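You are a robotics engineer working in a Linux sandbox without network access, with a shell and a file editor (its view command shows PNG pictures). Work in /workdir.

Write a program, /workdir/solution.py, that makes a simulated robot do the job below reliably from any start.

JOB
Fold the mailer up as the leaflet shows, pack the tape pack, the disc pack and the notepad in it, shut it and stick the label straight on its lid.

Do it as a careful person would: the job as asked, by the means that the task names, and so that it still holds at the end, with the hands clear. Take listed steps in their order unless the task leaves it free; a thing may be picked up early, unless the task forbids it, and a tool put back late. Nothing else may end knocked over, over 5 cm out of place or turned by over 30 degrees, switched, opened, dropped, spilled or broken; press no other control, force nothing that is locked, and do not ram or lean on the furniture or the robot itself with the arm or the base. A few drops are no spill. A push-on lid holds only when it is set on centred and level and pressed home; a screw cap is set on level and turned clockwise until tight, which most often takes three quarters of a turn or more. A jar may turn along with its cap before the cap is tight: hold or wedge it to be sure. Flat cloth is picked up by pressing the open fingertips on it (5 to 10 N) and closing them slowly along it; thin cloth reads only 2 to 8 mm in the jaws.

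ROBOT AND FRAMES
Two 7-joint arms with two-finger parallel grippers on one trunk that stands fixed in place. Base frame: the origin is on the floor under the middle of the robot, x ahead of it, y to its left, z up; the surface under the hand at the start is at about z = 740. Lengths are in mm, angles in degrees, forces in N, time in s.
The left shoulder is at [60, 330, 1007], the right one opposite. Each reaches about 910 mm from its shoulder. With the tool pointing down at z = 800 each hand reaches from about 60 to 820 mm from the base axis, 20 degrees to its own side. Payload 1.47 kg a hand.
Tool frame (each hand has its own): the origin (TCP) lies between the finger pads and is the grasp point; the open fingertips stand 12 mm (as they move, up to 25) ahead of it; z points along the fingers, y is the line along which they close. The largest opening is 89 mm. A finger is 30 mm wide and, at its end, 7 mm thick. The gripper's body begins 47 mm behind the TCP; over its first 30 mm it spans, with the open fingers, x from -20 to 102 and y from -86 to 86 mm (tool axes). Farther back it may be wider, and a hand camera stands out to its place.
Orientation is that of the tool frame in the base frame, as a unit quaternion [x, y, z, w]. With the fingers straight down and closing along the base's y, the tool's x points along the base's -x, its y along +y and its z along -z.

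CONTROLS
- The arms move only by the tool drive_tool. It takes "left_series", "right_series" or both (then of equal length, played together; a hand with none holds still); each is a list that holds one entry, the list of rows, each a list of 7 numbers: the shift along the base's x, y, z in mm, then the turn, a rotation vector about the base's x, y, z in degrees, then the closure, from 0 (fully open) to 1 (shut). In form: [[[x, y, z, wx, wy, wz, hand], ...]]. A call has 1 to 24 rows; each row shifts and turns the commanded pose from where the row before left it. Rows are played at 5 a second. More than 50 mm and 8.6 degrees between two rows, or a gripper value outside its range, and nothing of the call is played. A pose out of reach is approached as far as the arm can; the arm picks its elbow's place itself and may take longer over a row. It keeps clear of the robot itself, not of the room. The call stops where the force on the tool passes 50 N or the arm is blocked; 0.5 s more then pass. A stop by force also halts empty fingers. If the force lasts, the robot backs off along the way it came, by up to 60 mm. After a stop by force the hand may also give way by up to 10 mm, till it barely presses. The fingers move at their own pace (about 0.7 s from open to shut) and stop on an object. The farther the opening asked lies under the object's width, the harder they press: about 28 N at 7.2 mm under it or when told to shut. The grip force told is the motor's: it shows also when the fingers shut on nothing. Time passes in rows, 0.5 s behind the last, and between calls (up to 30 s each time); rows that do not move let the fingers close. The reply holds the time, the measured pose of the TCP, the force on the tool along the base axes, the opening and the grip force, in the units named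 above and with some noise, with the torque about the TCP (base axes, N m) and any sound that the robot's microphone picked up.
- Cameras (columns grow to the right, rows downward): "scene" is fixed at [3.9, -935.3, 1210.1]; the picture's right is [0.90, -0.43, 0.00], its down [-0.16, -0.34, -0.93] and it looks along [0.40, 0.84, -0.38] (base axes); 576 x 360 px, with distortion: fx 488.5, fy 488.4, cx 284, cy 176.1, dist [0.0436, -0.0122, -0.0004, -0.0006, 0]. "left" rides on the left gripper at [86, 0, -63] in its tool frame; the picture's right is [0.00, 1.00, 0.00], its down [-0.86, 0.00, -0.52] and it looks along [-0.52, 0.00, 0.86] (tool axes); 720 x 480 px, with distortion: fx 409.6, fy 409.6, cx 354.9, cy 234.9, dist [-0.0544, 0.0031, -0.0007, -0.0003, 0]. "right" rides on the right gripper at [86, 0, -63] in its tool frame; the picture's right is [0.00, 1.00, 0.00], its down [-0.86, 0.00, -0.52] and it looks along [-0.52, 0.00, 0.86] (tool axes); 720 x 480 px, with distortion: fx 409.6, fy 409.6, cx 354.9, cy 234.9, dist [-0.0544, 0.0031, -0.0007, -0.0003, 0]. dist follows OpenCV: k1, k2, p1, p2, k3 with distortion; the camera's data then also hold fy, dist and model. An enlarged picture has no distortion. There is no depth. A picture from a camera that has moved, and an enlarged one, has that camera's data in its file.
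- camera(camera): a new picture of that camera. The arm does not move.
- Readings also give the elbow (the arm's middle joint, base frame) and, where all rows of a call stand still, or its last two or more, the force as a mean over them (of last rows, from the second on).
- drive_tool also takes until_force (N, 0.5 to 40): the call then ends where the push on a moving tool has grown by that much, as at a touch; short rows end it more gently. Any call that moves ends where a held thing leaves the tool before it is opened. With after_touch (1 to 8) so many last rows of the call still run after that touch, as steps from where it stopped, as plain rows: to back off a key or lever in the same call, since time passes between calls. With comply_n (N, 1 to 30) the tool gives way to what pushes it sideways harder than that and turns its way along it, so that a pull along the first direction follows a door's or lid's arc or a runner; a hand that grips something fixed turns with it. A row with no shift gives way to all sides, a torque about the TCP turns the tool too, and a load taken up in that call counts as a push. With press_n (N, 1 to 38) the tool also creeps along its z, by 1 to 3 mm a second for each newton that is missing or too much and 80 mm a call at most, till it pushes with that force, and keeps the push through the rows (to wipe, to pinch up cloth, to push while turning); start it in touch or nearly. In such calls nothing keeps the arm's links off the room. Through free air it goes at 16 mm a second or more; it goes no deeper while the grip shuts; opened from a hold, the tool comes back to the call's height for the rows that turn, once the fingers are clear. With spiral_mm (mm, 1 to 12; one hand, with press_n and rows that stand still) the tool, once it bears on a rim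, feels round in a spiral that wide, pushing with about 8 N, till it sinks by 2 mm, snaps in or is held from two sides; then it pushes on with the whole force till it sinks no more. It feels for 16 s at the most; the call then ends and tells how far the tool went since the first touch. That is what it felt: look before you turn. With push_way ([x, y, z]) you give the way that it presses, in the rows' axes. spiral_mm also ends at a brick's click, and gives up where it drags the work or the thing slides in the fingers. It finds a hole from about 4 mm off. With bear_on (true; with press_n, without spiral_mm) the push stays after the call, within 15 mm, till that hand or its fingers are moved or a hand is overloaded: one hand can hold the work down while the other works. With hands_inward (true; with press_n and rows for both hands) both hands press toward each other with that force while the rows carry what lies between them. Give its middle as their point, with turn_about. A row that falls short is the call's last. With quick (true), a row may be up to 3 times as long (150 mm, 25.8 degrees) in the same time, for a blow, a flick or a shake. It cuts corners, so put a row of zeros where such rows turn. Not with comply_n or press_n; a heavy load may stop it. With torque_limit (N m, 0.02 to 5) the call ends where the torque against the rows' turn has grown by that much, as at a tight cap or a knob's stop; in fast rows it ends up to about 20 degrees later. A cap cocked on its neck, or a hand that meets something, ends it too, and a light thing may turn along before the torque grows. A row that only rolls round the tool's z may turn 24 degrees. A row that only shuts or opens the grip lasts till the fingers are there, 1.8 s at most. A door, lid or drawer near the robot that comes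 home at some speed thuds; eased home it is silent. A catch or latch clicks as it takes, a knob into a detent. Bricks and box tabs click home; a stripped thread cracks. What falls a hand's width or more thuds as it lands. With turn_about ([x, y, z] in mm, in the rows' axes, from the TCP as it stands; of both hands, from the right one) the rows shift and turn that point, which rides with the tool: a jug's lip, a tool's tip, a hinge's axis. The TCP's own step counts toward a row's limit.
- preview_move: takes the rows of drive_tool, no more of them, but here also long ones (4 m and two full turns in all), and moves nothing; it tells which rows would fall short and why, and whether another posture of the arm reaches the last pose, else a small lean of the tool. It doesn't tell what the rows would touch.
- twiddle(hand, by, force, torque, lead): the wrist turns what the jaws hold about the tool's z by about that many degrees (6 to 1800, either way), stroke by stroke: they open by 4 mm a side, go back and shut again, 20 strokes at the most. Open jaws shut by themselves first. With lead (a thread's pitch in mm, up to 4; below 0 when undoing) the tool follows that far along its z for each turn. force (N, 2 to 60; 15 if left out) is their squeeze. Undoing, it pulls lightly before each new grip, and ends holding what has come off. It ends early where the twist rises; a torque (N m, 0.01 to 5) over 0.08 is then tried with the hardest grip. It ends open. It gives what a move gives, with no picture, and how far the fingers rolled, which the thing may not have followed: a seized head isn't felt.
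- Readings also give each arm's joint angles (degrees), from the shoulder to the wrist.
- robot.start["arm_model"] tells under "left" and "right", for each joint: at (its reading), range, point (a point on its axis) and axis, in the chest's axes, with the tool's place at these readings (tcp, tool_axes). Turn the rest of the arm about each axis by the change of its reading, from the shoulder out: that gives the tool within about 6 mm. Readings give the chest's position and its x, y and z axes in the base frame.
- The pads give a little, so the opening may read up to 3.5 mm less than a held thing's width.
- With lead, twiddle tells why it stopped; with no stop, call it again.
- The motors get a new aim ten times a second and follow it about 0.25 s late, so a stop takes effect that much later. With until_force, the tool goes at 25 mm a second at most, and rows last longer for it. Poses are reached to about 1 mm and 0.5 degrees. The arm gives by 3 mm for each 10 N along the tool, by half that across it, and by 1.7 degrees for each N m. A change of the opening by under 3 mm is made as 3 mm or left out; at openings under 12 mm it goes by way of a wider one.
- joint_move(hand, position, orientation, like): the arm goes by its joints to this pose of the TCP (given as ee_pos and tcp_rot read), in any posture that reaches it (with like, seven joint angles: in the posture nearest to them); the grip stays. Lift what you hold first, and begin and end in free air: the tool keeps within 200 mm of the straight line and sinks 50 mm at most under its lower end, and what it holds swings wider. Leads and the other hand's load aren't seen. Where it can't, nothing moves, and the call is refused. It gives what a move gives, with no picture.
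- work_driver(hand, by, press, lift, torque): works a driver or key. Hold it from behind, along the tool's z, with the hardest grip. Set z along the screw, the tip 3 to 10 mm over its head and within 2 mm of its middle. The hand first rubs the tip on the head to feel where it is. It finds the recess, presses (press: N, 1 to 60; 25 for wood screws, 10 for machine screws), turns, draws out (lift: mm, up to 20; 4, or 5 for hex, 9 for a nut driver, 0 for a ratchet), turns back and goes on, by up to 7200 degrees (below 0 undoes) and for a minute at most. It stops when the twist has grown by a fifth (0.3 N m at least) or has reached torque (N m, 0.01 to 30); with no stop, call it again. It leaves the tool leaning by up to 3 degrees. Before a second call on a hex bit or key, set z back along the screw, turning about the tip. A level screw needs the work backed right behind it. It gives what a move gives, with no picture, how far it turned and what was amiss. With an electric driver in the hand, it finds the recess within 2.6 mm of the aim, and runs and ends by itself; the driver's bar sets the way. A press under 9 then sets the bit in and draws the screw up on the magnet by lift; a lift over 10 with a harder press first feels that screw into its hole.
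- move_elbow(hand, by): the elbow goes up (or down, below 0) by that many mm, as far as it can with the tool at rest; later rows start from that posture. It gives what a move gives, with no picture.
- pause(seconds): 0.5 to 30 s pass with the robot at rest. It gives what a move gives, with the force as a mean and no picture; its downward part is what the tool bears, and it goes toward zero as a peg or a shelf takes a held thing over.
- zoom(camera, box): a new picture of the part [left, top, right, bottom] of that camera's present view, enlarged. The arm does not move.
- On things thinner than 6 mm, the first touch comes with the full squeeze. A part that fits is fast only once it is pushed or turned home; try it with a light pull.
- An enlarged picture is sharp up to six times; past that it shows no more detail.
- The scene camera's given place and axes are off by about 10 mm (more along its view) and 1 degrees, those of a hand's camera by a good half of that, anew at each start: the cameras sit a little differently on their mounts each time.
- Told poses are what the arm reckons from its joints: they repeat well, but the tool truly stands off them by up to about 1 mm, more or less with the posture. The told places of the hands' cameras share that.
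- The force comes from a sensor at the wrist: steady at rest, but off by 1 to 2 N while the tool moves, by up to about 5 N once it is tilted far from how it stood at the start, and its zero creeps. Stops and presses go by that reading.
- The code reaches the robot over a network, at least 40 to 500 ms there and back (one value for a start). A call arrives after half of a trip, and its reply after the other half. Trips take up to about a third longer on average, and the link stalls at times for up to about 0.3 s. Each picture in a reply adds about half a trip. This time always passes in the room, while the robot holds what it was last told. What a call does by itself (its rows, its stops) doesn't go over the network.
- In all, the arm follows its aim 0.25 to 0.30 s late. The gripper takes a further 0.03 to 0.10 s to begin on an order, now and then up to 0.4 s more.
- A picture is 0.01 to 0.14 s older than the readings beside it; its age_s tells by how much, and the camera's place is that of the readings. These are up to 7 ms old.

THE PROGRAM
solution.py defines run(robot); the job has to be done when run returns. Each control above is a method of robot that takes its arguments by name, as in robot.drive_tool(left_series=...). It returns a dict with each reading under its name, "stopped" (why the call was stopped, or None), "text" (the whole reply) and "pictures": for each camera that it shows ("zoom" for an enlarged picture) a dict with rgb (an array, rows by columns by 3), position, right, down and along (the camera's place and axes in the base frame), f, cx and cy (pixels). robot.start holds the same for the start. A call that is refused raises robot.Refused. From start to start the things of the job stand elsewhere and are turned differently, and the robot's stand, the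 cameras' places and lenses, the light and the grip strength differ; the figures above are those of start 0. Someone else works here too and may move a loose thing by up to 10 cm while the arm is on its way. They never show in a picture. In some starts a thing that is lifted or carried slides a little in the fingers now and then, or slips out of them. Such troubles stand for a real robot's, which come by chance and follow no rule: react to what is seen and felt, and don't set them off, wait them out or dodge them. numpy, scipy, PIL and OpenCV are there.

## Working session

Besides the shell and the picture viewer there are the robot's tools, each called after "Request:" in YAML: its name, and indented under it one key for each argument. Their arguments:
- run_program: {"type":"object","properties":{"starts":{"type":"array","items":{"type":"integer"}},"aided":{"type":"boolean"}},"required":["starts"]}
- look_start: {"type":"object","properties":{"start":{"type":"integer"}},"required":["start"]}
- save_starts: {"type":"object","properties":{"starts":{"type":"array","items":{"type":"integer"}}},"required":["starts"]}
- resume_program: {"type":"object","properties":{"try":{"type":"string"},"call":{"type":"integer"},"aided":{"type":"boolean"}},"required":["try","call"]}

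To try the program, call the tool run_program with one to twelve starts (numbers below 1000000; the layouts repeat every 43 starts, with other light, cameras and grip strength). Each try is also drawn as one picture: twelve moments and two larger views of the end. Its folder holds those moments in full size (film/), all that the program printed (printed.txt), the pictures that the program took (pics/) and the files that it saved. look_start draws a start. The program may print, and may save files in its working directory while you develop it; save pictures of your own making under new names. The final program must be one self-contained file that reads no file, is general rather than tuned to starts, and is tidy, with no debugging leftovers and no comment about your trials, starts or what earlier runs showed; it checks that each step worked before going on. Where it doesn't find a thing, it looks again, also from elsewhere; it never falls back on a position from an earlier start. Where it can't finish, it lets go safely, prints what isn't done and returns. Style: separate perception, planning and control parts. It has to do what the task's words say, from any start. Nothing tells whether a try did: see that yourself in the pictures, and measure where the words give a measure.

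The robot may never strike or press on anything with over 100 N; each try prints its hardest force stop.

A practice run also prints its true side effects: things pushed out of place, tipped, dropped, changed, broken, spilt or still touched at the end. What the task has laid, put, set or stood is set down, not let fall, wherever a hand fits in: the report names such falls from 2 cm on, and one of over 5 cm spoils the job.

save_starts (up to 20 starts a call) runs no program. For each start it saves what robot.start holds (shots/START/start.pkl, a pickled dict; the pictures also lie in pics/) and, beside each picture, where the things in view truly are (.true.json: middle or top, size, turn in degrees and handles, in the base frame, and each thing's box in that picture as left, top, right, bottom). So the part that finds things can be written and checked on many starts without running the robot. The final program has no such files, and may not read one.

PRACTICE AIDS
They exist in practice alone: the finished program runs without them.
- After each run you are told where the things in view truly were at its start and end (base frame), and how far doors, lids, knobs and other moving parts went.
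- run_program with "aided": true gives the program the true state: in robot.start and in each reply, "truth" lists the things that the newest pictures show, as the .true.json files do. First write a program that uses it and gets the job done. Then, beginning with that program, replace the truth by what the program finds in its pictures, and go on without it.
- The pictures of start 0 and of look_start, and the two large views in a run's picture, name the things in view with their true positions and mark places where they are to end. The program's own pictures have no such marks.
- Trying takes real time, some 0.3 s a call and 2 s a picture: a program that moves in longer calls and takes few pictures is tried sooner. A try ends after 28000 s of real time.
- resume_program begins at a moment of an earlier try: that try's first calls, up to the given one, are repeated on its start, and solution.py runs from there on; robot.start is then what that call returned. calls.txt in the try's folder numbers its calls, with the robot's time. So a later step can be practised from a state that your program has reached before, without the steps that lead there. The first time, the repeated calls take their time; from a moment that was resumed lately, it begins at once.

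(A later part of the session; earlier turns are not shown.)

```bash
cd /workdir; ls; python3 dev/rep.py 058; wc -l src/*.py
```

```text
dev
pics
runs
shots
solution.py
src
start0
v
start44 ag>=0.67 err<=2.8 89/86 82/83 81/79 90/87 72/73 72/71 71/71 91/90 80/78 84/92 84/92 90/92 | bel (array([-1.2,  0.3]), '0.0') | ['CK 10 419 t 988.3 box 468,-81 -1']
     >> 96 left hand out of reach, approached as far as the arm can: row 1
     >> 98 left hand out of reach, approached as far as the arm can: row 1
     >> 100 left hand out of reach, approached as far as the arm can: row 1
     288 SEE crease_flap_ ag 0.91 err [-1.3 -0.9] 0.0 moved 0,-9 lid 1/-0
     >> 349 stopped in row 3 (right hand): the held thing left the tool; the commanded pose is now the measured one
     >> 357 stopped in row 3 (right hand): the held thing left the tool; the commanded pose is now the measured one
     L elbow max y (602, 1065, '49lift_front_w*')  (([-4.5,  0.1]), '-1.0')  (([1.6, 3. ]), '-1.5')
start58 ag>=0.00 err<=2.2  | [] | ['CK 0 41 t 68.2 box 518,-209 22']
     53 SEE lift_front_w ag 0.00 err [-1.   0.3] 0.3 moved 0,0
     53 RETRY left the mailer is not where it was
     57 RETRY right the mailer is not where it was
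     74 SEE lift_front_w ag 0.00 err [1.3 1.8] 0.4 moved 0,0
     74 RETRY left the mailer is not where it was
     78 RETRY right the mailer is not where it was
     98 SEE lift_front_w ag 0.00 err [1.  1.8] 0.4 moved 0,0
     FAILED the mailer is not where it was
     L elbow max y (327, 1276, '4take_stock')
start65 ag>=0.63 err<=2.4 87/84 83/83 84/81 89/87 71/71 72/71 | [] | ['CK 4 150 t 342.7 box 442,-56 0']
     >> 85 left hand out of reach, approached as far as the arm can: row 1
     >> 87 left hand out of reach, approached as far as the arm can: row 1
     >> 89 left hand out of reach, approached as far as the arm can: row 1
     >> 151 left hand out of reach, approached as far as the arm can: row 17 (row 17: joint 2, 6, 7 at its end (1 is at the shoulder); short by 3.0 mm and 3.0 degrees)
     FAILED a move was out of reach
     L elbow max y (602, 1077, '38lift_front_w*')
start79 ag>=0.00 err<=3.2  | [] | ['CK 0 28 t 44.6 box 462,2 -7']
     40 SEE lift_front_w ag 0.00 err [-1.3  0.7] 0.4 moved 0,0
     40 RETRY left the mailer is not where it was
     44 RETRY right the mailer is not where it was
     61 SEE lift_front_w ag 0.00 err [-0.6 -0.1] 0.5 moved 0,0
     61 RETRY left the mailer is not where it was
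     65 RETRY right the mailer is not where it was
     82 SEE lift_front_w ag 0.00 err [-0.9  0.4] 0.5 moved 0,0
     FAILED the mailer is not where it was
     L elbow max y (330, 1277, '4take_stock')
  142 src/a_base.py
   69 src/b_card.py
  340 src/c_sight.py
   98 src/c_tplan.py
  188 src/d_control.py
  146 src/d_eyes.py
  296 src/e_fold.py
   84 src/f_pack.py
  128 src/g_shut.py
  118 src/h_label.py
   42 src/z_run.py
 1651 total
```

```bash
cd /workdir; cat src/a_base.py src/b_card.py src/c_tplan.py src/d_control.py
```

```text
import re
from collections import namedtuple
from contextlib import suppress

import cv2
import numpy as np
from scipy.spatial.transform import Rotation

# ---------------------------------------------------------------- geometry

LEFT, RIGHT = "left", "right"
SIDE = {LEFT: 1, RIGHT: -1}
OTHER = {LEFT: RIGHT, RIGHT: LEFT}
OPEN = 88.8
POINT_DOWN = Rotation.from_quat([0, 1, 0, 0])
CAMERA_PLACE = np.array([86.0, 0.0, -63.0])
CAMERA_AXES = np.array([[0.0, 1.0, 0.0], [-0.855, 0.0, -0.518], [-0.518, 0.0, 0.855]])
CAMERA_TILT = 31.2


class Failure(Exception):
    """A step did not work and cannot be put right."""


def vec(*values):
    return np.array(values, float)


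def sin(degrees):
    return np.sin(np.radians(degrees))


def cos(degrees):
    return np.cos(np.radians(degrees))


def wrap(degrees, period=360):
    return (degrees + period / 2) % period - period / 2


def spin(axis, degrees):
    return Rotation.from_rotvec(np.asarray(axis, float) * degrees, degrees=True)


def about_z(degrees):
    return spin((0, 0, 1), degrees)


def steps(first, last, step):
    """Evenly spaced values from first to last, at most step apart."""
    return np.linspace(first, last, int(np.ceil(abs(last - first) / step)) + 1)


def reach(opening):
    """How far the fingertips stand ahead of the TCP at this opening."""
    return float(np.interp(opening, [0, 8.4, 22, 33, 44, 56, 67, 78, OPEN],
                           [24.7, 25.5, 25.5, 25.1, 24.1, 22.3, 19.8, 16.6, 12.5]))


class Pose:
    """A hand's pose in the base frame.

    tip lies midway between the fingertips, heading is the side that the camera stands out to,
    and lean is a level vector: the way the wrist leans off the vertical, in degrees.
    """

    def __init__(self, tip, heading, lean=(0, 0), opening=0.0):
        self.tip = np.array(tip, float)
        self.heading = float(heading)
        self.lean = np.array(lean, float)
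        self.opening = float(opening)

    @classmethod
    def of_tool(cls, tcp, rotation, opening, near):
        """The pose of a tool frame, with its heading within half a turn of near."""
        back = -rotation.apply([0, 0, 1])
        level = max(np.hypot(back[0], back[1]), 1e-9)
        lean = back[:2] / level * np.degrees(np.arctan2(level, back[2]))
        camera = (spin((-lean[1], lean[0], 0), 1).inv() * rotation).apply([1, 0, 0])
        heading = near + wrap(np.degrees(np.arctan2(camera[1], camera[0])) - near)
        return cls(tcp - back * reach(opening), heading, lean, opening)

    @property
    def rotation(self):
        return spin((-self.lean[1], self.lean[0], 0), 1) * about_z(self.heading + 180) * POINT_DOWN

    @property
    def tcp(self):
        return self.tip - self.rotation.apply([0, 0, reach(self.opening)])

    def but(self, **changes):
        return Pose(**{**vars(self), **changes})

    def shifted(self, *shift):
        return self.but(tip=self.tip + np.ravel(shift))

    def backed(self, distance):
        return self.shifted(self.rotation.apply([0, 0, -distance]))

    def turned(self, point, turn):
        """This pose carried round a point by a rotation."""
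        heading = self.heading + turn.as_rotvec(degrees=True)[2]
        return Pose.of_tool(point + turn.apply(self.tcp - point), turn * self.rotation, self.opening, heading)

    def apart(self, other):
        """How far two poses differ, with a degree counted as two millimetres."""
        return np.linalg.norm(self.tip - other.tip) + 2 * np.degrees((self.rotation * other.rotation.inv()).magnitude())

    def towards(self, other, part):
        return Pose(*(mine + (theirs - mine) * part
                      for mine, theirs in zip(vars(self).values(), vars(other).values())))


class Frame:
    """A level frame: an origin and the heading of its x axis."""

    def __init__(self, origin, heading):
        self.origin = np.array(origin, float)
        self.heading = float(heading)

    def way(self, *local):
        return about_z(self.heading).apply(np.ravel(local))

    def point(self, *local):
        return self.origin + self.way(*local)

    def local(self, points):
        return about_z(-self.heading).apply(np.asarray(points, float) - self.origin)

    def pose(self, hand, tip, turn, lean=(0, 0), opening=0.0):
        """A hand's pose given in this frame.

        At turn 0 the camera stands out toward -x, at 90 toward the other arm, at 180 toward +x
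        and at 270 toward the hand's own side, which is the range that its wrist can roll through.
        """
        return Pose(self.point(tip), self.heading + 180 + SIDE[hand] * turn, self.way(*lean, 0)[:2], opening)

    def pad_pose(self, hand, point, facing, turn, lean=(0, 0), opening=OPEN):
        """A pose with the tip of one pad at a point: the pad whose face looks along facing."""
        pose = self.pose(hand, point, turn, lean, opening)
        across = pose.rotation.apply([0, 1, 0])
        return pose.shifted(across * np.sign(across @ self.way(facing)) * opening / 2)


# ---------------------------------------------------------------- the mailer's shape
# Its frame lies on the table under the middle of the base, with x toward the lid and y to the left.

TABLE = 740.0
CARD = 3.0
HALF_DEPTH, HALF_WIDTH, WALL = 61.5, 103.2, 73.0
LID, FLAP, SIDE_PANEL = 119.5, 65.0, 150.0


def mirrored(half):
    return half + [(x, -y) for x, y in reversed(half)]


def make_panels():
    """For each panel: its parent, a point on its crease, the crease's axis and its flat outline."""
    panels = {
        "base": (None, (0, 0), (0, 0), mirrored([(-61.5, 103.2), (61.5, 103.2)])),
        "front": ("base", (-61.5, 0), (0, 1),
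                  mirrored([(-61.5, 100), (-134.5, 100), (-134.5, 11), (-127, 8), (-123.5, 0)])),
        "back": ("base", (61.5, 0), (0, -1), mirrored([(61.5, 100), (134.7, 100)])),
        "lid": ("back", (134.7, 0), (0, -1), mirrored([(134.7, 92), (254, 92)])),
        "flap": ("lid", (254, 0), (0, -1), mirrored([(254, 86.5), (299, 86.5), (313, 81), (319, 66.5)])),
    }
    ear = [(64.5, 100), (64.5, 152), (68.5, 156), (116, 156), (129.5, 131), (132, 100)]
    wing = [(136.5, 92), (137, 100), (140.5, 110), (146, 120), (154, 130), (165, 140), (186.5, 155), (223, 155), (246, 92)]
    for name, side in SIDE.items():
        for part, parent, crease, outline in (
                ("front ear", "front", 100, [(-x, y) for x, y in ear]),
                ("back ear", "back", 100, ear),
                ("wing", "lid", 92, wing),
                ("outer", "base", 103.2, [(-62.5, 103.2), (-62.5, 176.2), (62.5, 176.2), (62.5, 103.2)]),
                ("top", f"{name} outer", 176.2, [(-58.5, 176.2), (-58.5, 183.1), (58.5, 183.1), (58.5, 176.2)]),
                ("inner", f"{name} top", 183.1, [(-58.5, 183.1), (-55.5, 253), (55.5, 253), (58.5, 183.1)])):
            panels[f"{name} {part}"] = (parent, (0, side * crease), (side, 0), [(x, side * y) for x, y in outline])
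    return panels


PANELS = make_panels()


def placements(folds):
    """For each panel the rotation matrix and shift that take it from flat to the given fold angles."""
    placed = {None: (np.eye(3), np.zeros(3))}
    for name, (parent, crease, axis, _) in PANELS.items():
        turn, shift = placed[parent]
        fold = cv2.Rodrigues(vec(*axis, 0) * np.radians(folds.get(name, 0)))[0]
        pivot = vec(*crease, CARD / 2)
        placed[name] = turn @ fold, shift + turn @ (pivot - fold @ pivot)
    return placed


# ---------------------------------------------------------------- the goods and the label
# Each is known by its size and by a sketch of its print: discs (x, y, radius) and bars (x from, to, y from, to).

Thing = namedtuple("Thing", "name size ground marks")
PAPER = (255, 250, 230)
NOTEPAD = Thing("notepad", (75, 52, 17), PAPER, [((245, 85, 75), -18, 0, 14), ((175, 195, 150), 3, 33, -3, 4)])
DISC_PACK = Thing("disc pack", (90, 50, 16), (70, 120, 70),
                  [((250, 200, 110), x, 7, 8) for x in (-27, -9, 9, 27)] + [((160, 190, 150), -35, 35, -16, -10)])
TAPE_PACK = Thing("tape pack", (110, 45, 17), (255, 195, 185),
                  [((215, 45, 35), -35, 5, 14), ((75, 115, 75), 0, 5, 14), ((250, 190, 90), 35, 5, 14),
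                   ((215, 140, 135), -45, 45, -19, -13)] + [(PAPER, x, 5, 9) for x in (-35, 0, 35)])
LABEL = Thing("label", (100, 92, 0), (250, 250, 250),
              [((250, 185, 175), -41, 38, 30, 37), ((140, 135, 130), -34, 34, -35, -20)]
              + [((200, 195, 190), -41, end, y, y + 7) for y, end in ((13, 40), (2, 22), (-9, 17))])
GOODS = (NOTEPAD, DISC_PACK, TAPE_PACK)
MAT, FEEDER = 8.0, 75.0


# ---------------------------------------------------------------- planning: what an arm reaches

def shoulder(hand):
    return vec(60, SIDE[hand] * 330, 1007)


def in_reach(hand, pose):
    """Whether the wrist is near enough to the shoulder to leave the elbow bent."""
    along = pose.rotation.apply([0, 0, 1])
    flange = pose.tcp - 247 * along - shoulder(hand)
    return np.hypot(flange @ along, np.linalg.norm(np.cross(flange, along)) - 76) < 638


def raised(hand, pose, height):
    """A pose lifted to a height, and drawn toward the shoulder if it would be out of reach there."""
    if pose.tip[2] >= height:
        return pose
    pose = pose.shifted(0, 0, height - pose.tip[2])
    while not in_reach(hand, pose):
        pose = pose.shifted((shoulder(hand) - pose.tip) * (0.02, 0.02, 0))
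    return pose


# ---------------------------------------------------------------- planning: where the mailer lies for each step

# A station: the least, best and greatest x, y and heading at which both arms reach their work, and the zones
# (x from, to, y from, to in the mailer's frame) taken up by the card, by fingers at the table, and by a hand's body.
Station = namedtuple("Station", "x y heading card fingers body")
SPREAD_CARD = [(-60, 60, -256, 256), (-85, 0, -100, 100)]
FLAT_CARD = SPREAD_CARD + [(66, 250, -158, 158), (250, 322, -88, 88)]
FOR_WALLS = Station((380, 430, 450), (-200, -100, -10), (-4, 0, 8), FLAT_CARD, [], [(-140, 0, -160, 160)])
FOR_RIGHT_EARS = Station((420, 450, 520), (-200, -70, 60), (-8, 0, 4), SPREAD_CARD, [],
                         [(-200, -100, -220, 0), (-100, 50, -280, 0), (50, 200, -296, 0)])
FOR_LEFT_SIDE = Station((420, 450, 510), (-220, -100, 40), (-8, 0, 4), SPREAD_CARD,
                        [(-50, 0, 0, 296), (-80, 150, 0, 205)], [(-110, 0, -160, 0)])
FOR_RIGHT_SIDE = Station((470, 490, 540), (-160, -20, 130), (-8, 0, 12), [(-60, 60, -256, 0), (-85, 62, -100, 125)], [],
                         [(-100, 30, -420, 0)])
FOR_PACKING = Station((450, 470, 490), (-150, -70, -40), (0, 0, 0), [(-80, 66, -125, 125)], [(-60, 66, 0, 215)],
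                      [(-200, 66, -225, 0)])


def zone_points(zones):
    return np.concatenate([rim([(x0, y0), (x1, y0), (x1, y1), (x0, y1)], 12)[:, 0] for x0, x1, y0, y1 in zones])


class Site:
    """How far each place on the table is from anything that stands there, and from the tall label feeder."""

    FRAME, HALF, PITCH = Frame((500, 0, TABLE), 0), 170, 4
    MARGIN = 20

    def __init__(self, taken, label):
        def feeder(front):
            corners = np.array([label.point(x, y, 0) for x, y in ((-58, front), (58, front), (58, 93), (-58, 93))])
            return cv2.fillConvexPoly(np.zeros(taken.shape, np.uint8), self.cells(corners[:, :2]).astype(np.int32), 1) > 0

        self.from_feeder = self.distances(feeder(-44))
        self.from_any = self.distances((taken & (self.from_feeder > 50)) | feeder(-21))

    def cells(self, points):
        return np.clip(np.round((points - self.FRAME.origin[:2]) / self.PITCH).astype(int) + self.HALF, 0, 2 * self.HALF)

    def distances(self, taken):
        outside, inside = (cv2.distanceTransform(mask.astype(np.uint8), cv2.DIST_L2, 5) for mask in (~taken, taken))
        return (outside - inside) * self.PITCH

    def crowding(self, distances, zones, places):
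        """For each place (x, y, heading), by how much the zones lack their margin there."""
        x, y = zone_points(zones).T
        along, across = cos(places[..., 2:]), sin(places[..., 2:])
        cells = self.cells(np.stack([x * along - y * across, x * across + y * along], -1) + places[..., None, :2])
        return np.maximum(self.MARGIN - distances[cells[..., 1], cells[..., 0]].min(-1), 0)

    def place(self, station):
        """The mailer's frame for a station."""
        ranges = station.x, station.y, station.heading
        places = np.stack(np.meshgrid(*[np.arange(least, most + 1, step) for (least, _, most), step
                                        in zip(ranges, (10, 5, 4))]), -1).reshape(-1, 3)
        cost = (self.crowding(self.from_any, station.card + station.fingers, places) ** 2
                + self.crowding(self.from_feeder, station.body, places) ** 2
                + abs(places - [best for _, best, _ in ranges]) @ (0.3, 0.1, 3))
        x, y, heading = places[cost.argmin()]
        return Frame((x, y, TABLE), heading)

    def route(self, start, station):
        """Two frames that take the mailer to a station with its card clear of what stands around."""
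        goal = self.place(station)
        first, last = (vec(*frame.origin[:2], frame.heading) for frame in (start, goal))
        detours = np.stack(np.meshgrid(*[np.arange(-80, 81, 20)] * 2, vec(-0.5, 0, 0.5) * (last - first)[2]), -1)
        detours = detours.reshape(-1, 3)
        middles = (first + last) / 2 + detours
        parts = np.linspace(0, 1, 7)[1:, None, None]
        ways = np.concatenate([first + (middles - first) * parts, middles + (last - middles) * parts])
        cost = (self.crowding(self.from_any, station.card, ways) ** 2).mean(0) + abs(detours) @ (0.3, 0.3, 0.3)
        x, y, heading = middles[cost.argmin()]
        return Frame((x, y, TABLE), heading), goal

# ---------------------------------------------------------------- control: the arms

class Arms:
    """Moves the two hands through poses and keeps track of what they were last told."""

    ROW_TIME = 0.2
    ROWS_A_CALL = 24
    UNLOADED = 2.5
    GIVE = 0.6
    ELBOW_UP = (4, -33, 15, 122, -2, 60, 19)
    HAND_LEVEL = (-28, 55, -52, 125, 65, 128, -97)
    CLEAR = TABLE + 300

    def __init__(self, robot):
        self.robot = robot
        self.reading = robot.start
        self.bearing = {}
        self.unplayed = {}
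        self.clicks = 0
        self.aim = {hand: Pose((0, 0, 0), 180, opening=OPEN) for hand in SIDE}
        for hand in SIDE:
            self.aim[hand] = self.measured(hand)

    def call(self, control, **arguments):
        reply = getattr(self.robot, control)(**arguments)
        if "left_ee_pos" in reply:
            self.reading = reply
        self.clicks += sum(line.count("click") for line in reply["text"].splitlines() if "heard" in line)
        return reply

    def measured(self, hand):
        aim = self.aim[hand]
        return Pose.of_tool(np.array(self.reading[hand + "_ee_pos"]),
                            Rotation.from_quat(self.reading[hand + "_tcp_rot"]), aim.opening, aim.heading)

    def force(self, hand):
        return np.array(self.reading[hand + "_wrist_force"])

    def width(self, hand):
        return self.reading[hand + "_grip_width"]

    def holds(self, hand):
        """Whether something keeps the fingers from shutting as far as they were told."""
        return self.width(hand) > self.aim[hand].opening + 1.2

    def rows(self, paths, speed):
        """The poses that each hand passes through, row by row."""
        now = {hand: self.aim[hand] for hand in paths}
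        series = {hand: [] for hand in paths}
        for index in range(max(map(len, paths.values()))):
            goal = {hand: path[min(index, len(path) - 1)] for hand, path in paths.items()}
            count = 1
            for hand in paths:
                a, b = now[hand], goal[hand]
                turn = abs(b.heading - a.heading) + np.linalg.norm(b.lean - a.lean)
                length = np.linalg.norm(b.tip - a.tip) / (speed * self.ROW_TIME)
                count = max(count, length, turn / 8, abs(b.opening - a.opening) / 25)
            count = int(np.ceil(count - 1e-6))
            for hand in paths:
                series[hand] += [now[hand].towards(goal[hand], (k + 1) / count) for k in range(count)]
            now = goal
        return series

    @staticmethod
    def row(before, after):
        turn = (after.rotation * before.rotation.inv()).as_rotvec(degrees=True)
        closure = np.clip(1 - after.opening / OPEN, 0, 1)
        return [float(value) for value in (*(after.tcp - before.tcp), *turn, closure)]

    def drive(self, paths, speed=180, **options):
        """Play one path for each given hand. Returns why it was stopped, or None."""
        for hand in paths:
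            if np.linalg.norm(self.force(hand)) < self.UNLOADED:
                self.aim[hand] = self.measured(hand)
        series = self.rows(paths, speed)
        for first in range(0, len(next(iter(series.values()))), self.ROWS_A_CALL):
            arguments = {}
            for hand, poses in series.items():
                poses = [self.aim[hand]] + poses[first:first + self.ROWS_A_CALL]
                arguments[hand + "_series"] = [[self.row(a, b) for a, b in zip(poses, poses[1:])]]
                self.aim[hand] = poses[-1]
            reply = self.call("drive_tool", **arguments, **options)
            stopped = reply["stopped"]
            if not stopped and "out of reach" in reply["text"]:
                if any(self.measured(hand).apart(self.aim[hand]) > 8 for hand in series):
                    stopped = "out of reach"
            if stopped or options:
                for hand in series:
                    self.aim[hand] = self.measured(hand)
            if stopped:
                row = re.search(r"in row (\d+)", stopped)
                played = first + int(row.group(1)) - 1 if row else first
                self.unplayed = {hand: poses[min(played, len(poses) - 1):] for hand, poses in series.items()}
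                return stopped
        return None

    def move(self, hand, *poses, speed=180):
        self.move_both({hand: poses}, speed)

    def move_both(self, paths, speed=180):
        """Play the paths to their ends. Card that springs off the pads stops a call, but does no harm."""
        stopped = self.drive(paths, speed)
        for _ in range(4):
            if not stopped or "left the tool" not in stopped:
                break
            stopped = self.drive(self.unplayed, speed)
        if stopped:
            raise Failure("a move was " + stopped)

    def swing(self, hand, pose, posture=ELBOW_UP):
        """Go to a pose in free air by the joints, into a posture far from their ends. Returns whether it could."""
        try:
            self.call("joint_move", hand=hand, position=pose.tcp.tolist(), orientation=pose.rotation.as_quat().tolist(),
                      like=list(posture))
        except self.robot.Refused:
            return False
        self.aim[hand] = pose.but(opening=self.aim[hand].opening)
        self.aim[hand] = self.measured(hand)
        return True

    def untwist(self, hand):
        """Undo the twist that the shoulder gathers as the arm works, which in the end would swing the elbow out."""
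        if abs(self.reading[hand + "_joint angles"][2]) > 45 and self.aim[hand].tip[2] > self.CLEAR - 5:
            self.swing(hand, self.aim[hand])

    def travel(self, hand, pose, clear=CLEAR):
        """Go to a pose by a way that is at least as high as clear."""
        for end in (self.aim[hand], pose):
            if (high := raised(hand, end, clear)) is not self.aim[hand]:
                self.move(hand, high, speed=230)
            self.untwist(hand)
        if pose.tip[2] < clear:
            self.move(hand, pose, speed=230)

    def park(self, hand):
        turn = np.clip(SIDE[hand] * (self.aim[hand].heading - 180), 45, 225)
        self.travel(hand, Frame((450, SIDE[hand] * 420, self.CLEAR), 0).pose(hand, (0, 0, 0), turn, opening=self.aim[hand].opening))

    def raise_elbow(self, hand):
        self.call("move_elbow", hand=hand, by=200)

    def shift(self, hand, *shift, speed=180):
        self.move(hand, self.aim[hand].shifted(*shift), speed=speed)

    def wait(self, seconds):
        self.call("pause", seconds=seconds)

    def jaws(self, hand, opening):
        """Open or shut the fingers with the wrist at rest. Returns the width that they came to."""
        aim = self.aim[hand]
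        after = Pose.of_tool(aim.tcp, aim.rotation, opening, aim.heading)
        self.call("drive_tool", **{hand + "_series": [[self.row(after, after)]]})
        self.aim[hand] = after
        return self.width(hand)

    def touch(self, hand, shift, force=2.0, speed=12):
        """Go along a shift until something is felt. Returns whether it was."""
        return self.drive({hand: [self.aim[hand].shifted(shift)]}, speed, until_force=force) is not None

    def press(self, hand, poses, way, force, speed=20, **options):
        """Go through poses while pushing along way."""
        way = [float(value) for value in np.asarray(way) / np.linalg.norm(way)]
        return self.drive({hand: poses}, speed, press_n=force, push_way=way, **options)

    def bear(self, hand, force, way=(0, 0, -1)):
        """Push, and keep pushing until this hand is moved again."""
        self.press(hand, [self.aim[hand]] * 4, way, force, bear_on=True)
        self.bearing[hand] = np.asarray(way) / np.linalg.norm(way) * (force * self.GIVE + 20)

    def ease_off(self, hand):
        """End a push by going back the way it came, so that the hand drags nothing along."""
        self.shift(hand, -self.bearing.pop(hand), speed=50)

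    def set_down(self, hand):
        """Lower whatever the hand may carry until it rests on something, and open."""
        if self.holds(hand):
            self.touch(hand, (0, 0, TABLE - self.aim[hand].tip[2]), 3, 25)
        self.jaws(hand, min(self.width(hand) + 20, OPEN))

    def let_go(self, hand):
        """End whatever the hand is doing, and take it out of the way."""
        if hand in self.bearing:
            self.ease_off(hand)
        self.set_down(hand)
        if self.aim[hand].tip[2] < self.CLEAR - 5:
            self.drive({hand: [self.aim[hand].backed(80)]}, 60)
        self.park(hand)
```

```bash
cd /workdir; cat src/d_eyes.py src/z_run.py
```

```text
# ---------------------------------------------------------------- control: looking

def overlook(hand, point, turn, lean=CAMERA_TILT, heading=0):
    """The pose that puts a hand's camera at a point. With the full lean it looks straight down."""
    heading += 180 + SIDE[hand] * turn
    pose = Pose((0, 0, 0), heading, (-lean * cos(heading), -lean * sin(heading)), OPEN)
    return pose.shifted(point - pose.tcp - pose.rotation.apply(CAMERA_PLACE))


class Eyes:
    """Takes the hand cameras to where they see, and keeps what was last known of the mailer and the things."""

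    SURE, FAIRLY_SURE, LIKELY = 0.55, 0.42, 0.32

    def __init__(self, arms):
        self.arms = arms
        self.mounts = {hand: np.zeros(6) for hand in SIDE}
        self.mailer = None
        self.places = {}

    def view(self, hand, pose=None, clear=Arms.CLEAR):
        if pose:
            self.arms.travel(hand, pose, clear)
        picture = self.arms.call("camera", camera=hand)["pictures"][hand]
        return View(picture, hand, self.mounts[hand], self.arms.width(hand))

    def survey(self):
        """Find the blank, and the cameras' true mounts by seeing it from several sides. Returns the pictures."""
        for x in (490, 420, 600):
            views = [self.view(hand, overlook(hand, vec(x, side * 200, 1280), 180)) for hand, side in SIDE.items()]
            blank = find_blank(views)
            if not blank:
                continue
            middle = blank.frame.point(70, 0, 0)
            for hand, side in SIDE.items():
                self.arms.park(OTHER[hand])
                views += [self.view(hand, pose) for pose in (
                    overlook(hand, middle + (0, 0, 440), 180), overlook(hand, middle + (0, 0, 400), 90),
                    overlook(hand, middle + (-190, side * 50, 370), 20, 0))]
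            self.mailer, mounts = fit_outline(views, blank, calibrate=list(SIDE))
            if self.mailer.agreement > 0.8:
                self.mounts = mounts
                for view in views:
                    view.mount = mounts[view.hand]
                return views
        raise Failure("the flat mailer was not found")

    def fit_mailer(self, view, free=(), headings=(0,)):
        """The mailer as a picture shows it: near where it was, or else wherever it has got to."""
        near = fit_outline([view], self.mailer, free)[0]
        if near.agreement > 0.85:
            return near
        moved = fit_outline([view], match_silhouette([view], self.mailer, free, headings), free)[0]
        return max(near, moved, key=lambda mailer: mailer.agreement)

    def check_mailer(self, hand, free=()):
        """Look at the mailer from a hand's own side, and take over its place and the angles of the free folds."""
        side = SIDE[hand]
        for place, turn in (((10, side * 200, 400), 270), ((90, side * 190, 420), 245), ((-50, side * 250, 440), 270)):
            box = self.mailer.frame
            seen = self.fit_mailer(self.view(hand, overlook(hand, box.point(place), turn, 0, box.heading)), free, (0, -25, 25))
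            if seen.agreement > 0.6:
                self.mailer = seen
                return
        raise Failure("the mailer does not have the shape that it should have by now")

    def spot(self, view, thing, near, radius, floors):
        """The frame of a thing's top, if a picture shows it lying on one of the floors near a point."""
        for floor in floors:
            sureness, place = find_thing(view, thing, vec(*near[:2], TABLE + floor + thing.size[2]), radius)
            if sureness > self.SURE:
                self.places[thing.name] = place
                return place
        return None

    def glimpse(self, view, thing, frame, leeway, widest):
        """The frame of a print that is seen too aslant or too bent for its edges to be judged, or None."""
        drawn = sketch(thing, 1.5)
        likeness, place = best(match_print(view, turned, drawn, leeway, 1.5) for turned in turns(frame, widest, 0.5))
        return place if likeness > self.LIKELY else None

    def confirm(self, view, thing):
        """The frame of a thing's top, if a picture shows it still where it was last seen."""
        sureness, place = confirm_thing(view, thing, self.places[thing.name])
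        return place if sureness > self.FAIRLY_SURE else None

    def search(self, hand, thing, floors):
        """Look for a thing from above, first where it was last seen and then all over this hand's side."""
        side = SIDE[hand]
        spots = [(x, side * y) for y in (260, 430, 60) for x in (400, 580)]
        if thing.name in self.places:
            spots.insert(0, self.places[thing.name].origin[:2])
        for x, y in spots:
            view = self.view(hand, overlook(hand, vec(max(x, 330), y - side * 60, TABLE + 400), 90, 20))
            if place := self.spot(view, thing, (x, y), 280, floors):
                return place
        raise Failure(f"the {thing.name} was not found")


class Work:
    """What all steps of the job share."""

    def __init__(self, arms, eyes, site):
        self.arms, self.eyes, self.site = arms, eyes, site

    @property
    def box(self):
        return self.eyes.mailer.frame

    @property
    def folds(self):
        return self.eyes.mailer.folds

    def folded(self, angles):
        self.folds.update(angles)

    def insist(self, step, free):
        """Do a step. If it fails, let go, see how the mailer and its free folds stand now, and do it again."""
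        for _ in range(2):
            try:
                return step()
            except Failure:
                for hand in SIDE:
                    self.arms.let_go(hand)
                self.eyes.check_mailer(LEFT, free)
                self.arms.park(LEFT)
        return step()

    def must_hold(self, hand, part):
        if not self.arms.holds(hand):
            raise Failure(f"the {hand} hand has no hold of the {part}")

    def hover(self, hand, stance, height):
        """Take up a stance over the mailer, and again if this hand's camera shows it to have been moved."""
        for _ in range(3):
            self.arms.move_both({mover: [pose] for mover, pose in stance(height).items()})
            seen = self.eyes.fit_mailer(self.eyes.view(hand), headings=(0, -25, 25))
            if seen.agreement < 0.6:
                raise Failure("the mailer is not where it was")
            if np.linalg.norm(seen.frame.origin - self.box.origin) < 5:
                return
            self.eyes.mailer = seen
            self.arms.move_both({mover: [self.arms.aim[mover].shifted(0, 0, 20)] for mover in SIDE})
        raise Failure("the mailer does not stay in its place")


# ---------------------------------------------------------------- the job

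TASKS = ("fold the walls up", "fold the ears in", "roll the side walls over", "pack the goods", "shut the lid",
         "stick the label on")


def take_stock(arms, eyes):
    """Look the table over. Returns the site as planning sees it."""
    for hand in (LEFT, RIGHT, LEFT):
        arms.swing(hand, overlook(hand, vec(490, SIDE[hand] * 200, 1280), 180))
    views = eyes.survey()
    for thing in GOODS:
        any(eyes.spot(view, thing, (480, 300), 330, (MAT,)) for view in views[:5])
    label = eyes.spot(views[1], LABEL, (430, -430), 260, (FEEDER,)) or eyes.search(RIGHT, LABEL, (FEEDER,))
    return Site(taken_places(views, Site.FRAME, Site.HALF, Site.PITCH), label)


def job(arms, eyes, site):
    """The steps of each of the tasks."""
    folder, packer, closer, labeller = (kind(arms, eyes, site) for kind in (Folder, Packer, Closer, Labeller))
    return [(folder.take_up_front_wall, folder.stand_up_walls), (folder.fold_right_ears, folder.fold_left_ears),
            (folder.fold_left_side, folder.fold_right_side), (packer.pack,), (closer.shut,),
            (labeller.lay, labeller.press_on)]


def run(robot):
    arms = Arms(robot)
    eyes = Eyes(arms)
    done = 0
    try:
        for task in job(arms, eyes, take_stock(arms, eyes)):
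            for step in task:
                step()
            done += 1
        print("The mailer is folded, packed, shut and labelled.")
    except (Failure, robot.Refused) as trouble:
        for hand in SIDE:
            with suppress(Failure, robot.Refused):
                arms.let_go(hand)
        print(f"Stopped, since {trouble}. Not done: {', '.join(TASKS[done:])}.")
```

```bash
cd /workdir; cat src/e_fold.py
```

```text
# ---------------------------------------------------------------- control: folding the mailer

class Folder(Work):
    """Folds the blank into a tray with its lid standing open."""

    GRIP_Y, GRIP_Z = 28, 48

    def about_y(self, pose, x, degrees):
        """A pose carried round a crease that lies on the table at x. Positive is away from the robot."""
        return pose.turned(self.box.point(x, 0, CARD / 2), spin(self.box.way(0, 1, 0), degrees))

    def front_grip(self, hand, angle=90, opening=0.0):
        """The pose of a hand on the front wall when that stands at this angle."""
        upright = self.box.pose(hand, (-HALF_DEPTH, SIDE[hand] * self.GRIP_Y, self.GRIP_Z), 90, opening=opening)
        return self.about_y(upright, -HALF_DEPTH, angle - 90)

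    def steadying_grip(self, hand, angle=90, opening=0.0):
        """A grip on the front wall that leaves the other side of the mailer free."""
        side = SIDE[hand]
        upright = self.box.pose(hand, (-HALF_DEPTH, side * 50, 42), 270, (0, side * 20), opening)
        return self.about_y(upright, -HALF_DEPTH, angle - 90)

    def hold_down(self, hand, force):
        self.arms.touch(hand, (0, 0, -20))
        self.arms.bear(hand, force, self.box.way(-0.3, 0, -1))

    def prying_pad(self, x, z, opening=44):
        return self.box.pad_pose(RIGHT, (x, -self.GRIP_Y, z), (1, 0, 0), 90, (-6, 0), opening)

    def prying_stance(self, height):
        """The right pad before the front wall's edge, and the left hand in line with it over the base."""
        holders = [self.box.pose(LEFT, (42, -self.GRIP_Y, 17), 225, (22 - aside, 20 + 2 * aside)) for aside in range(16)]
        holder = next((pose for pose in holders if in_reach(LEFT, pose)), holders[-1])
        return {LEFT: holder.shifted(0, 0, min(height, 50)), RIGHT: self.prying_pad(-HALF_DEPTH - WALL - 6, 7 + height)}

    def pry_front_wall(self):
        """Press a pad against the edge of the flat wall, and lift it by that until its crease gives."""
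        arms, box = self.arms, self.box

        def edge(angle):
            return box.way(-WALL * cos(angle), 0, WALL * sin(angle))

        arms.press(RIGHT, [arms.aim[RIGHT]] * 8, box.way(1, 0, -0.1), 14)
        for first, last in ((0, 8), (8, 20), (20, 35), (35, 50)):
            now, middle = arms.aim[RIGHT], (first + last) / 2
            path = [now.shifted(edge(angle) - edge(first)) for angle in steps(first, last, 1.5 if first < 10 else 3)[1:]]
            arms.press(RIGHT, path, box.way(cos(middle), 0, -sin(middle)), 14)

    def scoop_front_wall(self):
        """Reach under the wall that has sprung back part of the way, stand it up and take hold of it."""
        arms, pad, outside = self.arms, self.prying_pad, -HALF_DEPTH - WALL - 8
        arms.move(RIGHT, pad(-115, 62), pad(outside, 50, 70), pad(outside, 6, 70), speed=70)
        arms.move(RIGHT, *[pad(-HALF_DEPTH - WALL * cos(angle), max(6, 79 * sin(angle) - 29),
                               np.interp(angle, (25, 50, 90), (70, 38, 16))) for angle in steps(20, 86, 6)], speed=50)
        arms.move(RIGHT, self.front_grip(RIGHT, opening=14), self.front_grip(RIGHT), speed=40)

    def lift_front_wall(self):
        arms = self.arms
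        for hand in (RIGHT, LEFT):
            arms.travel(hand, self.prying_stance(150)[hand])
        for height in (150, 40, 0):
            self.hover(RIGHT, self.prying_stance, height)
        arms.touch(RIGHT, (0, 0, -12))
        self.hold_down(LEFT, 34)
        self.pry_front_wall()
        self.scoop_front_wall()
        arms.ease_off(LEFT)
        arms.move(RIGHT, self.front_grip(RIGHT), speed=40)
        arms.drive({LEFT: [self.box.pose(LEFT, (42, 160, 110), 225, (-15, 30))]})
        arms.park(LEFT)
        self.must_hold(RIGHT, "front wall")
        self.folded({"front": 90})

    def carry(self, hand, station):
        """Slide the mailer over the table to a station by what a hand holds of it."""
        path = [self.arms.aim[hand]]
        for goal in self.site.route(self.box, station):
            start, grip = self.box, path[-1]
            turn = goal.heading - start.heading
            path += [grip.turned(start.origin, about_z(turn * part)).shifted((goal.origin - start.origin) * part)
                     for part in np.linspace(0, 1, 2 + int(abs(turn) / 3))[1:]]
            self.eyes.mailer.frame = goal
        self.arms.move(hand, *path[1:], speed=70)

    def overfold_front_wall(self, top=152):
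        """Hold the wall folded well over until its crease has set, so that it springs back to upright."""
        self.arms.move(RIGHT, *[self.front_grip(RIGHT, angle) for angle in steps(90, top, 6)], speed=60)
        self.arms.wait(12)
        self.arms.move(RIGHT, *[self.front_grip(RIGHT, angle) for angle in steps(top, 88, 6)], speed=60)

    def break_back_crease(self):
        """Hold the back wall down and swing the base up by the front wall."""
        arms, box = self.arms, self.box

        def swung(angle):
            grip = self.front_grip(RIGHT, 90 + angle * 0.1)
            hinge = box.point(-HALF_DEPTH, 0, CARD / 2)
            depth = 2 * HALF_DEPTH
            return grip.shifted(box.point(HALF_DEPTH - depth * cos(angle), 0, CARD / 2 + depth * sin(angle)) - hinge)

        holder = box.pose(LEFT, (112, 40, 19), 225, (12, 32))
        arms.travel(LEFT, holder, TABLE + 150)
        self.hold_down(LEFT, 14)
        arms.move(RIGHT, *map(swung, steps(0, 100, 5)), speed=80)
        arms.move(RIGHT, *map(swung, steps(100, 60, 5)), speed=80)
        arms.ease_off(LEFT)
        arms.move(LEFT, arms.aim[LEFT].shifted(box.way(0, 200, 130)))
        arms.move(RIGHT, *map(swung, steps(60, 0, 5)), speed=80)

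    def wing_grip(self, angle, opening=0.0, hand=LEFT):
        """The pose of a hand on the lid's wing when the back wall stands at this angle."""
        upright = self.box.pose(hand, (HALF_DEPTH, SIDE[hand] * 118, 135), 270, (0, SIDE[hand] * 55), opening)
        return self.about_y(upright, HALF_DEPTH, 90 - angle)

    def overfold_back_wall(self, top=148):
        arms = self.arms
        ready = self.wing_grip(40, 70)
        arms.move(LEFT, ready.backed(60).shifted(0, 0, 30), ready.backed(60))
        arms.move(LEFT, ready, self.wing_grip(42), speed=70)
        arms.move(LEFT, *[self.wing_grip(angle) for angle in steps(42, 65, 6)], speed=90)
        self.must_hold(LEFT, "lid")
        arms.move(RIGHT, self.front_grip(RIGHT, 86), self.front_grip(RIGHT, 85, 40), speed=40)
        arms.move(RIGHT, arms.aim[RIGHT].backed(60), self.box.pose(RIGHT, (-60, -260, 230), 180, opening=40))
        for first, last in ((65, 100), (100, 125), (125, top)):
            arms.raise_elbow(LEFT)
            arms.move(LEFT, *[self.wing_grip(angle).shifted(0, 0, -3) for angle in steps(first, last, 5)], speed=100)
        arms.wait(6)
        arms.move(LEFT, *[self.wing_grip(angle).shifted(0, 0, -1) for angle in steps(top, 85, 5)], speed=100)
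        arms.move(LEFT, self.wing_grip(82, 60), speed=40)
        arms.move(LEFT, arms.aim[LEFT].backed(70))

    def take_front_wall(self, hand, angle):
        """Take the leaning front wall between the pads, to steady the mailer."""
        ready = self.steadying_grip(hand, angle, 44)
        self.arms.travel(hand, ready.backed(90))
        self.arms.move(hand, ready.backed(45))
        self.arms.move(hand, ready, self.steadying_grip(hand, angle, 16), self.steadying_grip(hand, angle), speed=70)
        self.arms.move(hand, self.steadying_grip(hand, 87).shifted(0, 0, -1.5), speed=40)
        self.must_hold(hand, "front wall")

    def leave_front_wall(self, hand):
        self.arms.move(hand, self.steadying_grip(hand, 87), self.steadying_grip(hand, 85, 36), speed=40)
        self.arms.move(hand, self.arms.aim[hand].backed(90))

    def ear_path(self, hand, end):
        """The shut fingers' way round the front (-1) or back (1) ear, low down so that the wall keeps standing."""
        side = SIDE[hand]
        # Each station: distance in from the wall, y, height, the hand's turn, its lean along x and outward.
        if end > 0:
            stations = [(-42, 190, 62, 195, -12, 48), (-42, 144, 22, 195, -12, 48), (10, 143, 22, 195, -18, 45),
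                        (32, 135, 22, 200, -20, 42), (44, 116, 22, 205, -18, 42), (44, 92, 22, 225, -18, 40),
                        (34, 68, 22, 245, -24, 32), (25, 58, 22, 245, -26, 32)]
        else:
            stations = [(-42, 140, 100, 225, -10, 20), (-42, 140, 20, 225, -10, 20), (12, 146, 20, 225, -8, 22),
                        (36, 138, 20, 225, -6, 25), (48, 118, 20, 225, -5, 25), (48, 96, 20, 225, -5, 25),
                        (44, 83, 20, 225, -5, 25), (39, 72, 20, 225, -4, 25)]
        return [self.box.pose(hand, (end * (HALF_DEPTH - inward), side * y, z), turn, (along, side * outward))
                for inward, y, z, turn, along, outward in stations]

    def fold_ear(self, hand, end):
        path = self.ear_path(hand, end)
        self.arms.move(hand, path[0].shifted(0, 0, 70), path[0])
        self.arms.move(hand, *path[1:5], speed=70)
        self.arms.move(hand, *path[5:], speed=70)
        self.arms.wait(3)
        self.arms.move(hand, *path[-2:-5:-1], speed=90)
        self.arms.move(hand, self.arms.aim[hand].backed(100))

    def side_path(self, hand):
        """The shut fingers' way from under the side panel until that stands upright."""
        side = SIDE[hand]
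        return [self.box.pose(hand, (-30 + angle / 4, side * (HALF_WIDTH + 135 * cos(angle) + 14 * sin(angle)),
                                     max(14, 130 * sin(angle) - 4)), 90, (0, side * 45)) for angle in steps(0, 90, 7.5)]

    def raise_side(self, hand, tipped):
        """While the other hand tips the mailer through these poses, reach under its side panel and stand that up."""
        arms, box, other = self.arms, self.box, OTHER[hand]
        path = self.side_path(hand)
        outside = path[0].shifted(box.way(0, SIDE[hand] * 40, 0))
        arms.move(hand, outside.shifted(0, 0, 120).but(opening=0))
        arms.move(other, *tipped, speed=70)
        arms.move(hand, outside, path[0], speed=80)
        arms.move(other, *reversed(tipped), speed=70)
        arms.move(hand, *path[1:], speed=90)

    def rolling_pose(self, hand, angle):
        """The inner fingertip on the inner wall when that has been rolled over by this angle."""
        side = SIDE[hand]
        radius = np.interp(angle, (100, 150), (50, 64))
        inner = np.interp(angle, (0, 90, 150), (103, 98, 97)) - radius * sin(angle) + 12 * max(cos(angle), 0)
        opening = np.interp(angle, (55, 90), (0, 1)) * (np.interp(angle, (100, 135), (112, 106)) - inner)
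        height = max(77 + radius * cos(angle), 19)
        lean = np.interp(angle, (70, 130), (0, -12)), side * np.interp(angle, (0, 70), (45, 0))
        return self.box.pose(hand, (-3, side * (inner + opening / 2), height), np.interp(angle, (0, 70), (90, 0)),
                             lean, opening)

    def side_grip(self, hand, opening=0.0):
        """The pose of a hand astride a double side wall, its palm just over the wall's top."""
        return self.box.pose(hand, (-3, SIDE[hand] * 100, 19), 0, (-12, 0), opening)

    def roll_side(self, hand, first, last):
        self.arms.move(hand, *[self.rolling_pose(hand, angle) for angle in steps(first, last, 7)[1:]], speed=50)

    def lock_side(self, hand):
        """Squeeze the double wall shut and press on its top until the tabs click into the floor."""
        arms = self.arms
        tabs = 4 if hand == RIGHT else 2
        arms.move(hand, self.rolling_pose(hand, 172), speed=20)
        for force in (30, 34, 38):
            arms.move(hand, *[self.side_grip(hand)] * 3, speed=20)
            arms.press(hand, [arms.aim[hand].but(opening=9)] * 14, (0, 0, -1), force)
            arms.jaws(hand, 26)
            arms.shift(hand, 0, 0, force * arms.GIVE + 6, speed=50)
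            arms.move(hand, self.side_grip(hand, 26), speed=30)
            if arms.clicks >= tabs:
                break
        else:
            raise Failure(f"the {hand} side wall's tabs did not click home")
        self.folded({f"{hand} {part}": 90 for part in ("outer", "top", "inner")})

    def take_wing(self, hand, angle):
        """Take the lid by its wing and stand the back wall upright."""
        ready = self.wing_grip(angle, 70, hand)
        self.arms.move(hand, ready.backed(70).shifted(0, 0, 30), ready.backed(70))
        self.arms.move(hand, ready, *[self.wing_grip(part, 0, hand) for part in steps(angle, 90, 5)], speed=70)
        self.must_hold(hand, "lid")

    def leave_wing(self, hand):
        self.arms.move(hand, self.wing_grip(88, 50, hand), speed=40)
        self.arms.move(hand, self.arms.aim[hand].backed(70))

    def take_up_front_wall(self):
        self.insist(self.lift_front_wall, ("front",))
        self.carry(RIGHT, FOR_WALLS)
        self.eyes.check_mailer(LEFT)

    def stand_up_walls(self):
        self.break_back_crease()
        self.overfold_front_wall()
        self.overfold_back_wall()
        self.folded({"front": 86, "back": 85})
        self.arms.park(RIGHT)
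        self.eyes.check_mailer(LEFT, ("front", "back", "lid"))

    def fold_ears(self, hand, station):
        holder = OTHER[hand]
        self.take_front_wall(holder, self.folds["front"])
        self.carry(holder, station)
        self.folded({"front": 87})
        self.eyes.check_mailer(hand, ("back", "lid"))
        self.arms.move(hand, self.arms.aim[hand].but(opening=0).shifted(0, SIDE[hand] * 100, 0))
        for end, name in ((1, "back"), (-1, "front")):
            self.fold_ear(hand, end)
            self.folded({f"{hand} {name} ear": 88})

    def fold_right_ears(self):
        self.fold_ears(RIGHT, FOR_RIGHT_EARS)
        self.leave_front_wall(LEFT)
        self.arms.park(LEFT)
        self.eyes.check_mailer(RIGHT, ("front", "back", "lid"))

    def fold_left_ears(self):
        self.fold_ears(LEFT, FOR_LEFT_SIDE)

    def fold_left_side(self):
        level = self.arms.aim[RIGHT]
        self.raise_side(LEFT, [self.about_y(level, HALF_DEPTH, angle) for angle in steps(0, 24, 4)])
        self.roll_side(LEFT, 0, 90)
        self.folded({"left outer": 88, "left top": 45, "left inner": 45})
        self.leave_front_wall(RIGHT)
        self.eyes.check_mailer(RIGHT, ("back", "lid"))
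        self.take_wing(RIGHT, self.folds["back"])
        self.roll_side(LEFT, 90, 165)
        self.lock_side(LEFT)
        self.folded({"front": 90, "back": 88})
        self.arms.move(LEFT, self.side_grip(LEFT), speed=30)
        self.leave_wing(RIGHT)

    def fold_right_side(self):
        arms = self.arms
        arms.park(RIGHT)
        self.carry(LEFT, FOR_RIGHT_SIDE)
        self.eyes.check_mailer(RIGHT, ("back", "lid"))
        arms.park(RIGHT)
        level, edge = arms.aim[LEFT], self.box.point(0, HALF_WIDTH + CARD / 2, 0)
        self.raise_side(RIGHT, [level.turned(edge, spin(self.box.way(-1, 0, 0), angle)) for angle in steps(0, 9, 3)])
        self.roll_side(RIGHT, 0, 165)
        self.lock_side(RIGHT)
        self.folded({"back": 90})
        arms.move(RIGHT, arms.aim[RIGHT].backed(90))
        arms.park(RIGHT)
        self.carry(LEFT, FOR_PACKING)
        arms.move(LEFT, self.side_grip(LEFT, 26), speed=40)
        arms.move(LEFT, arms.aim[LEFT].backed(110))
        self.eyes.check_mailer(LEFT, ("lid",))
```

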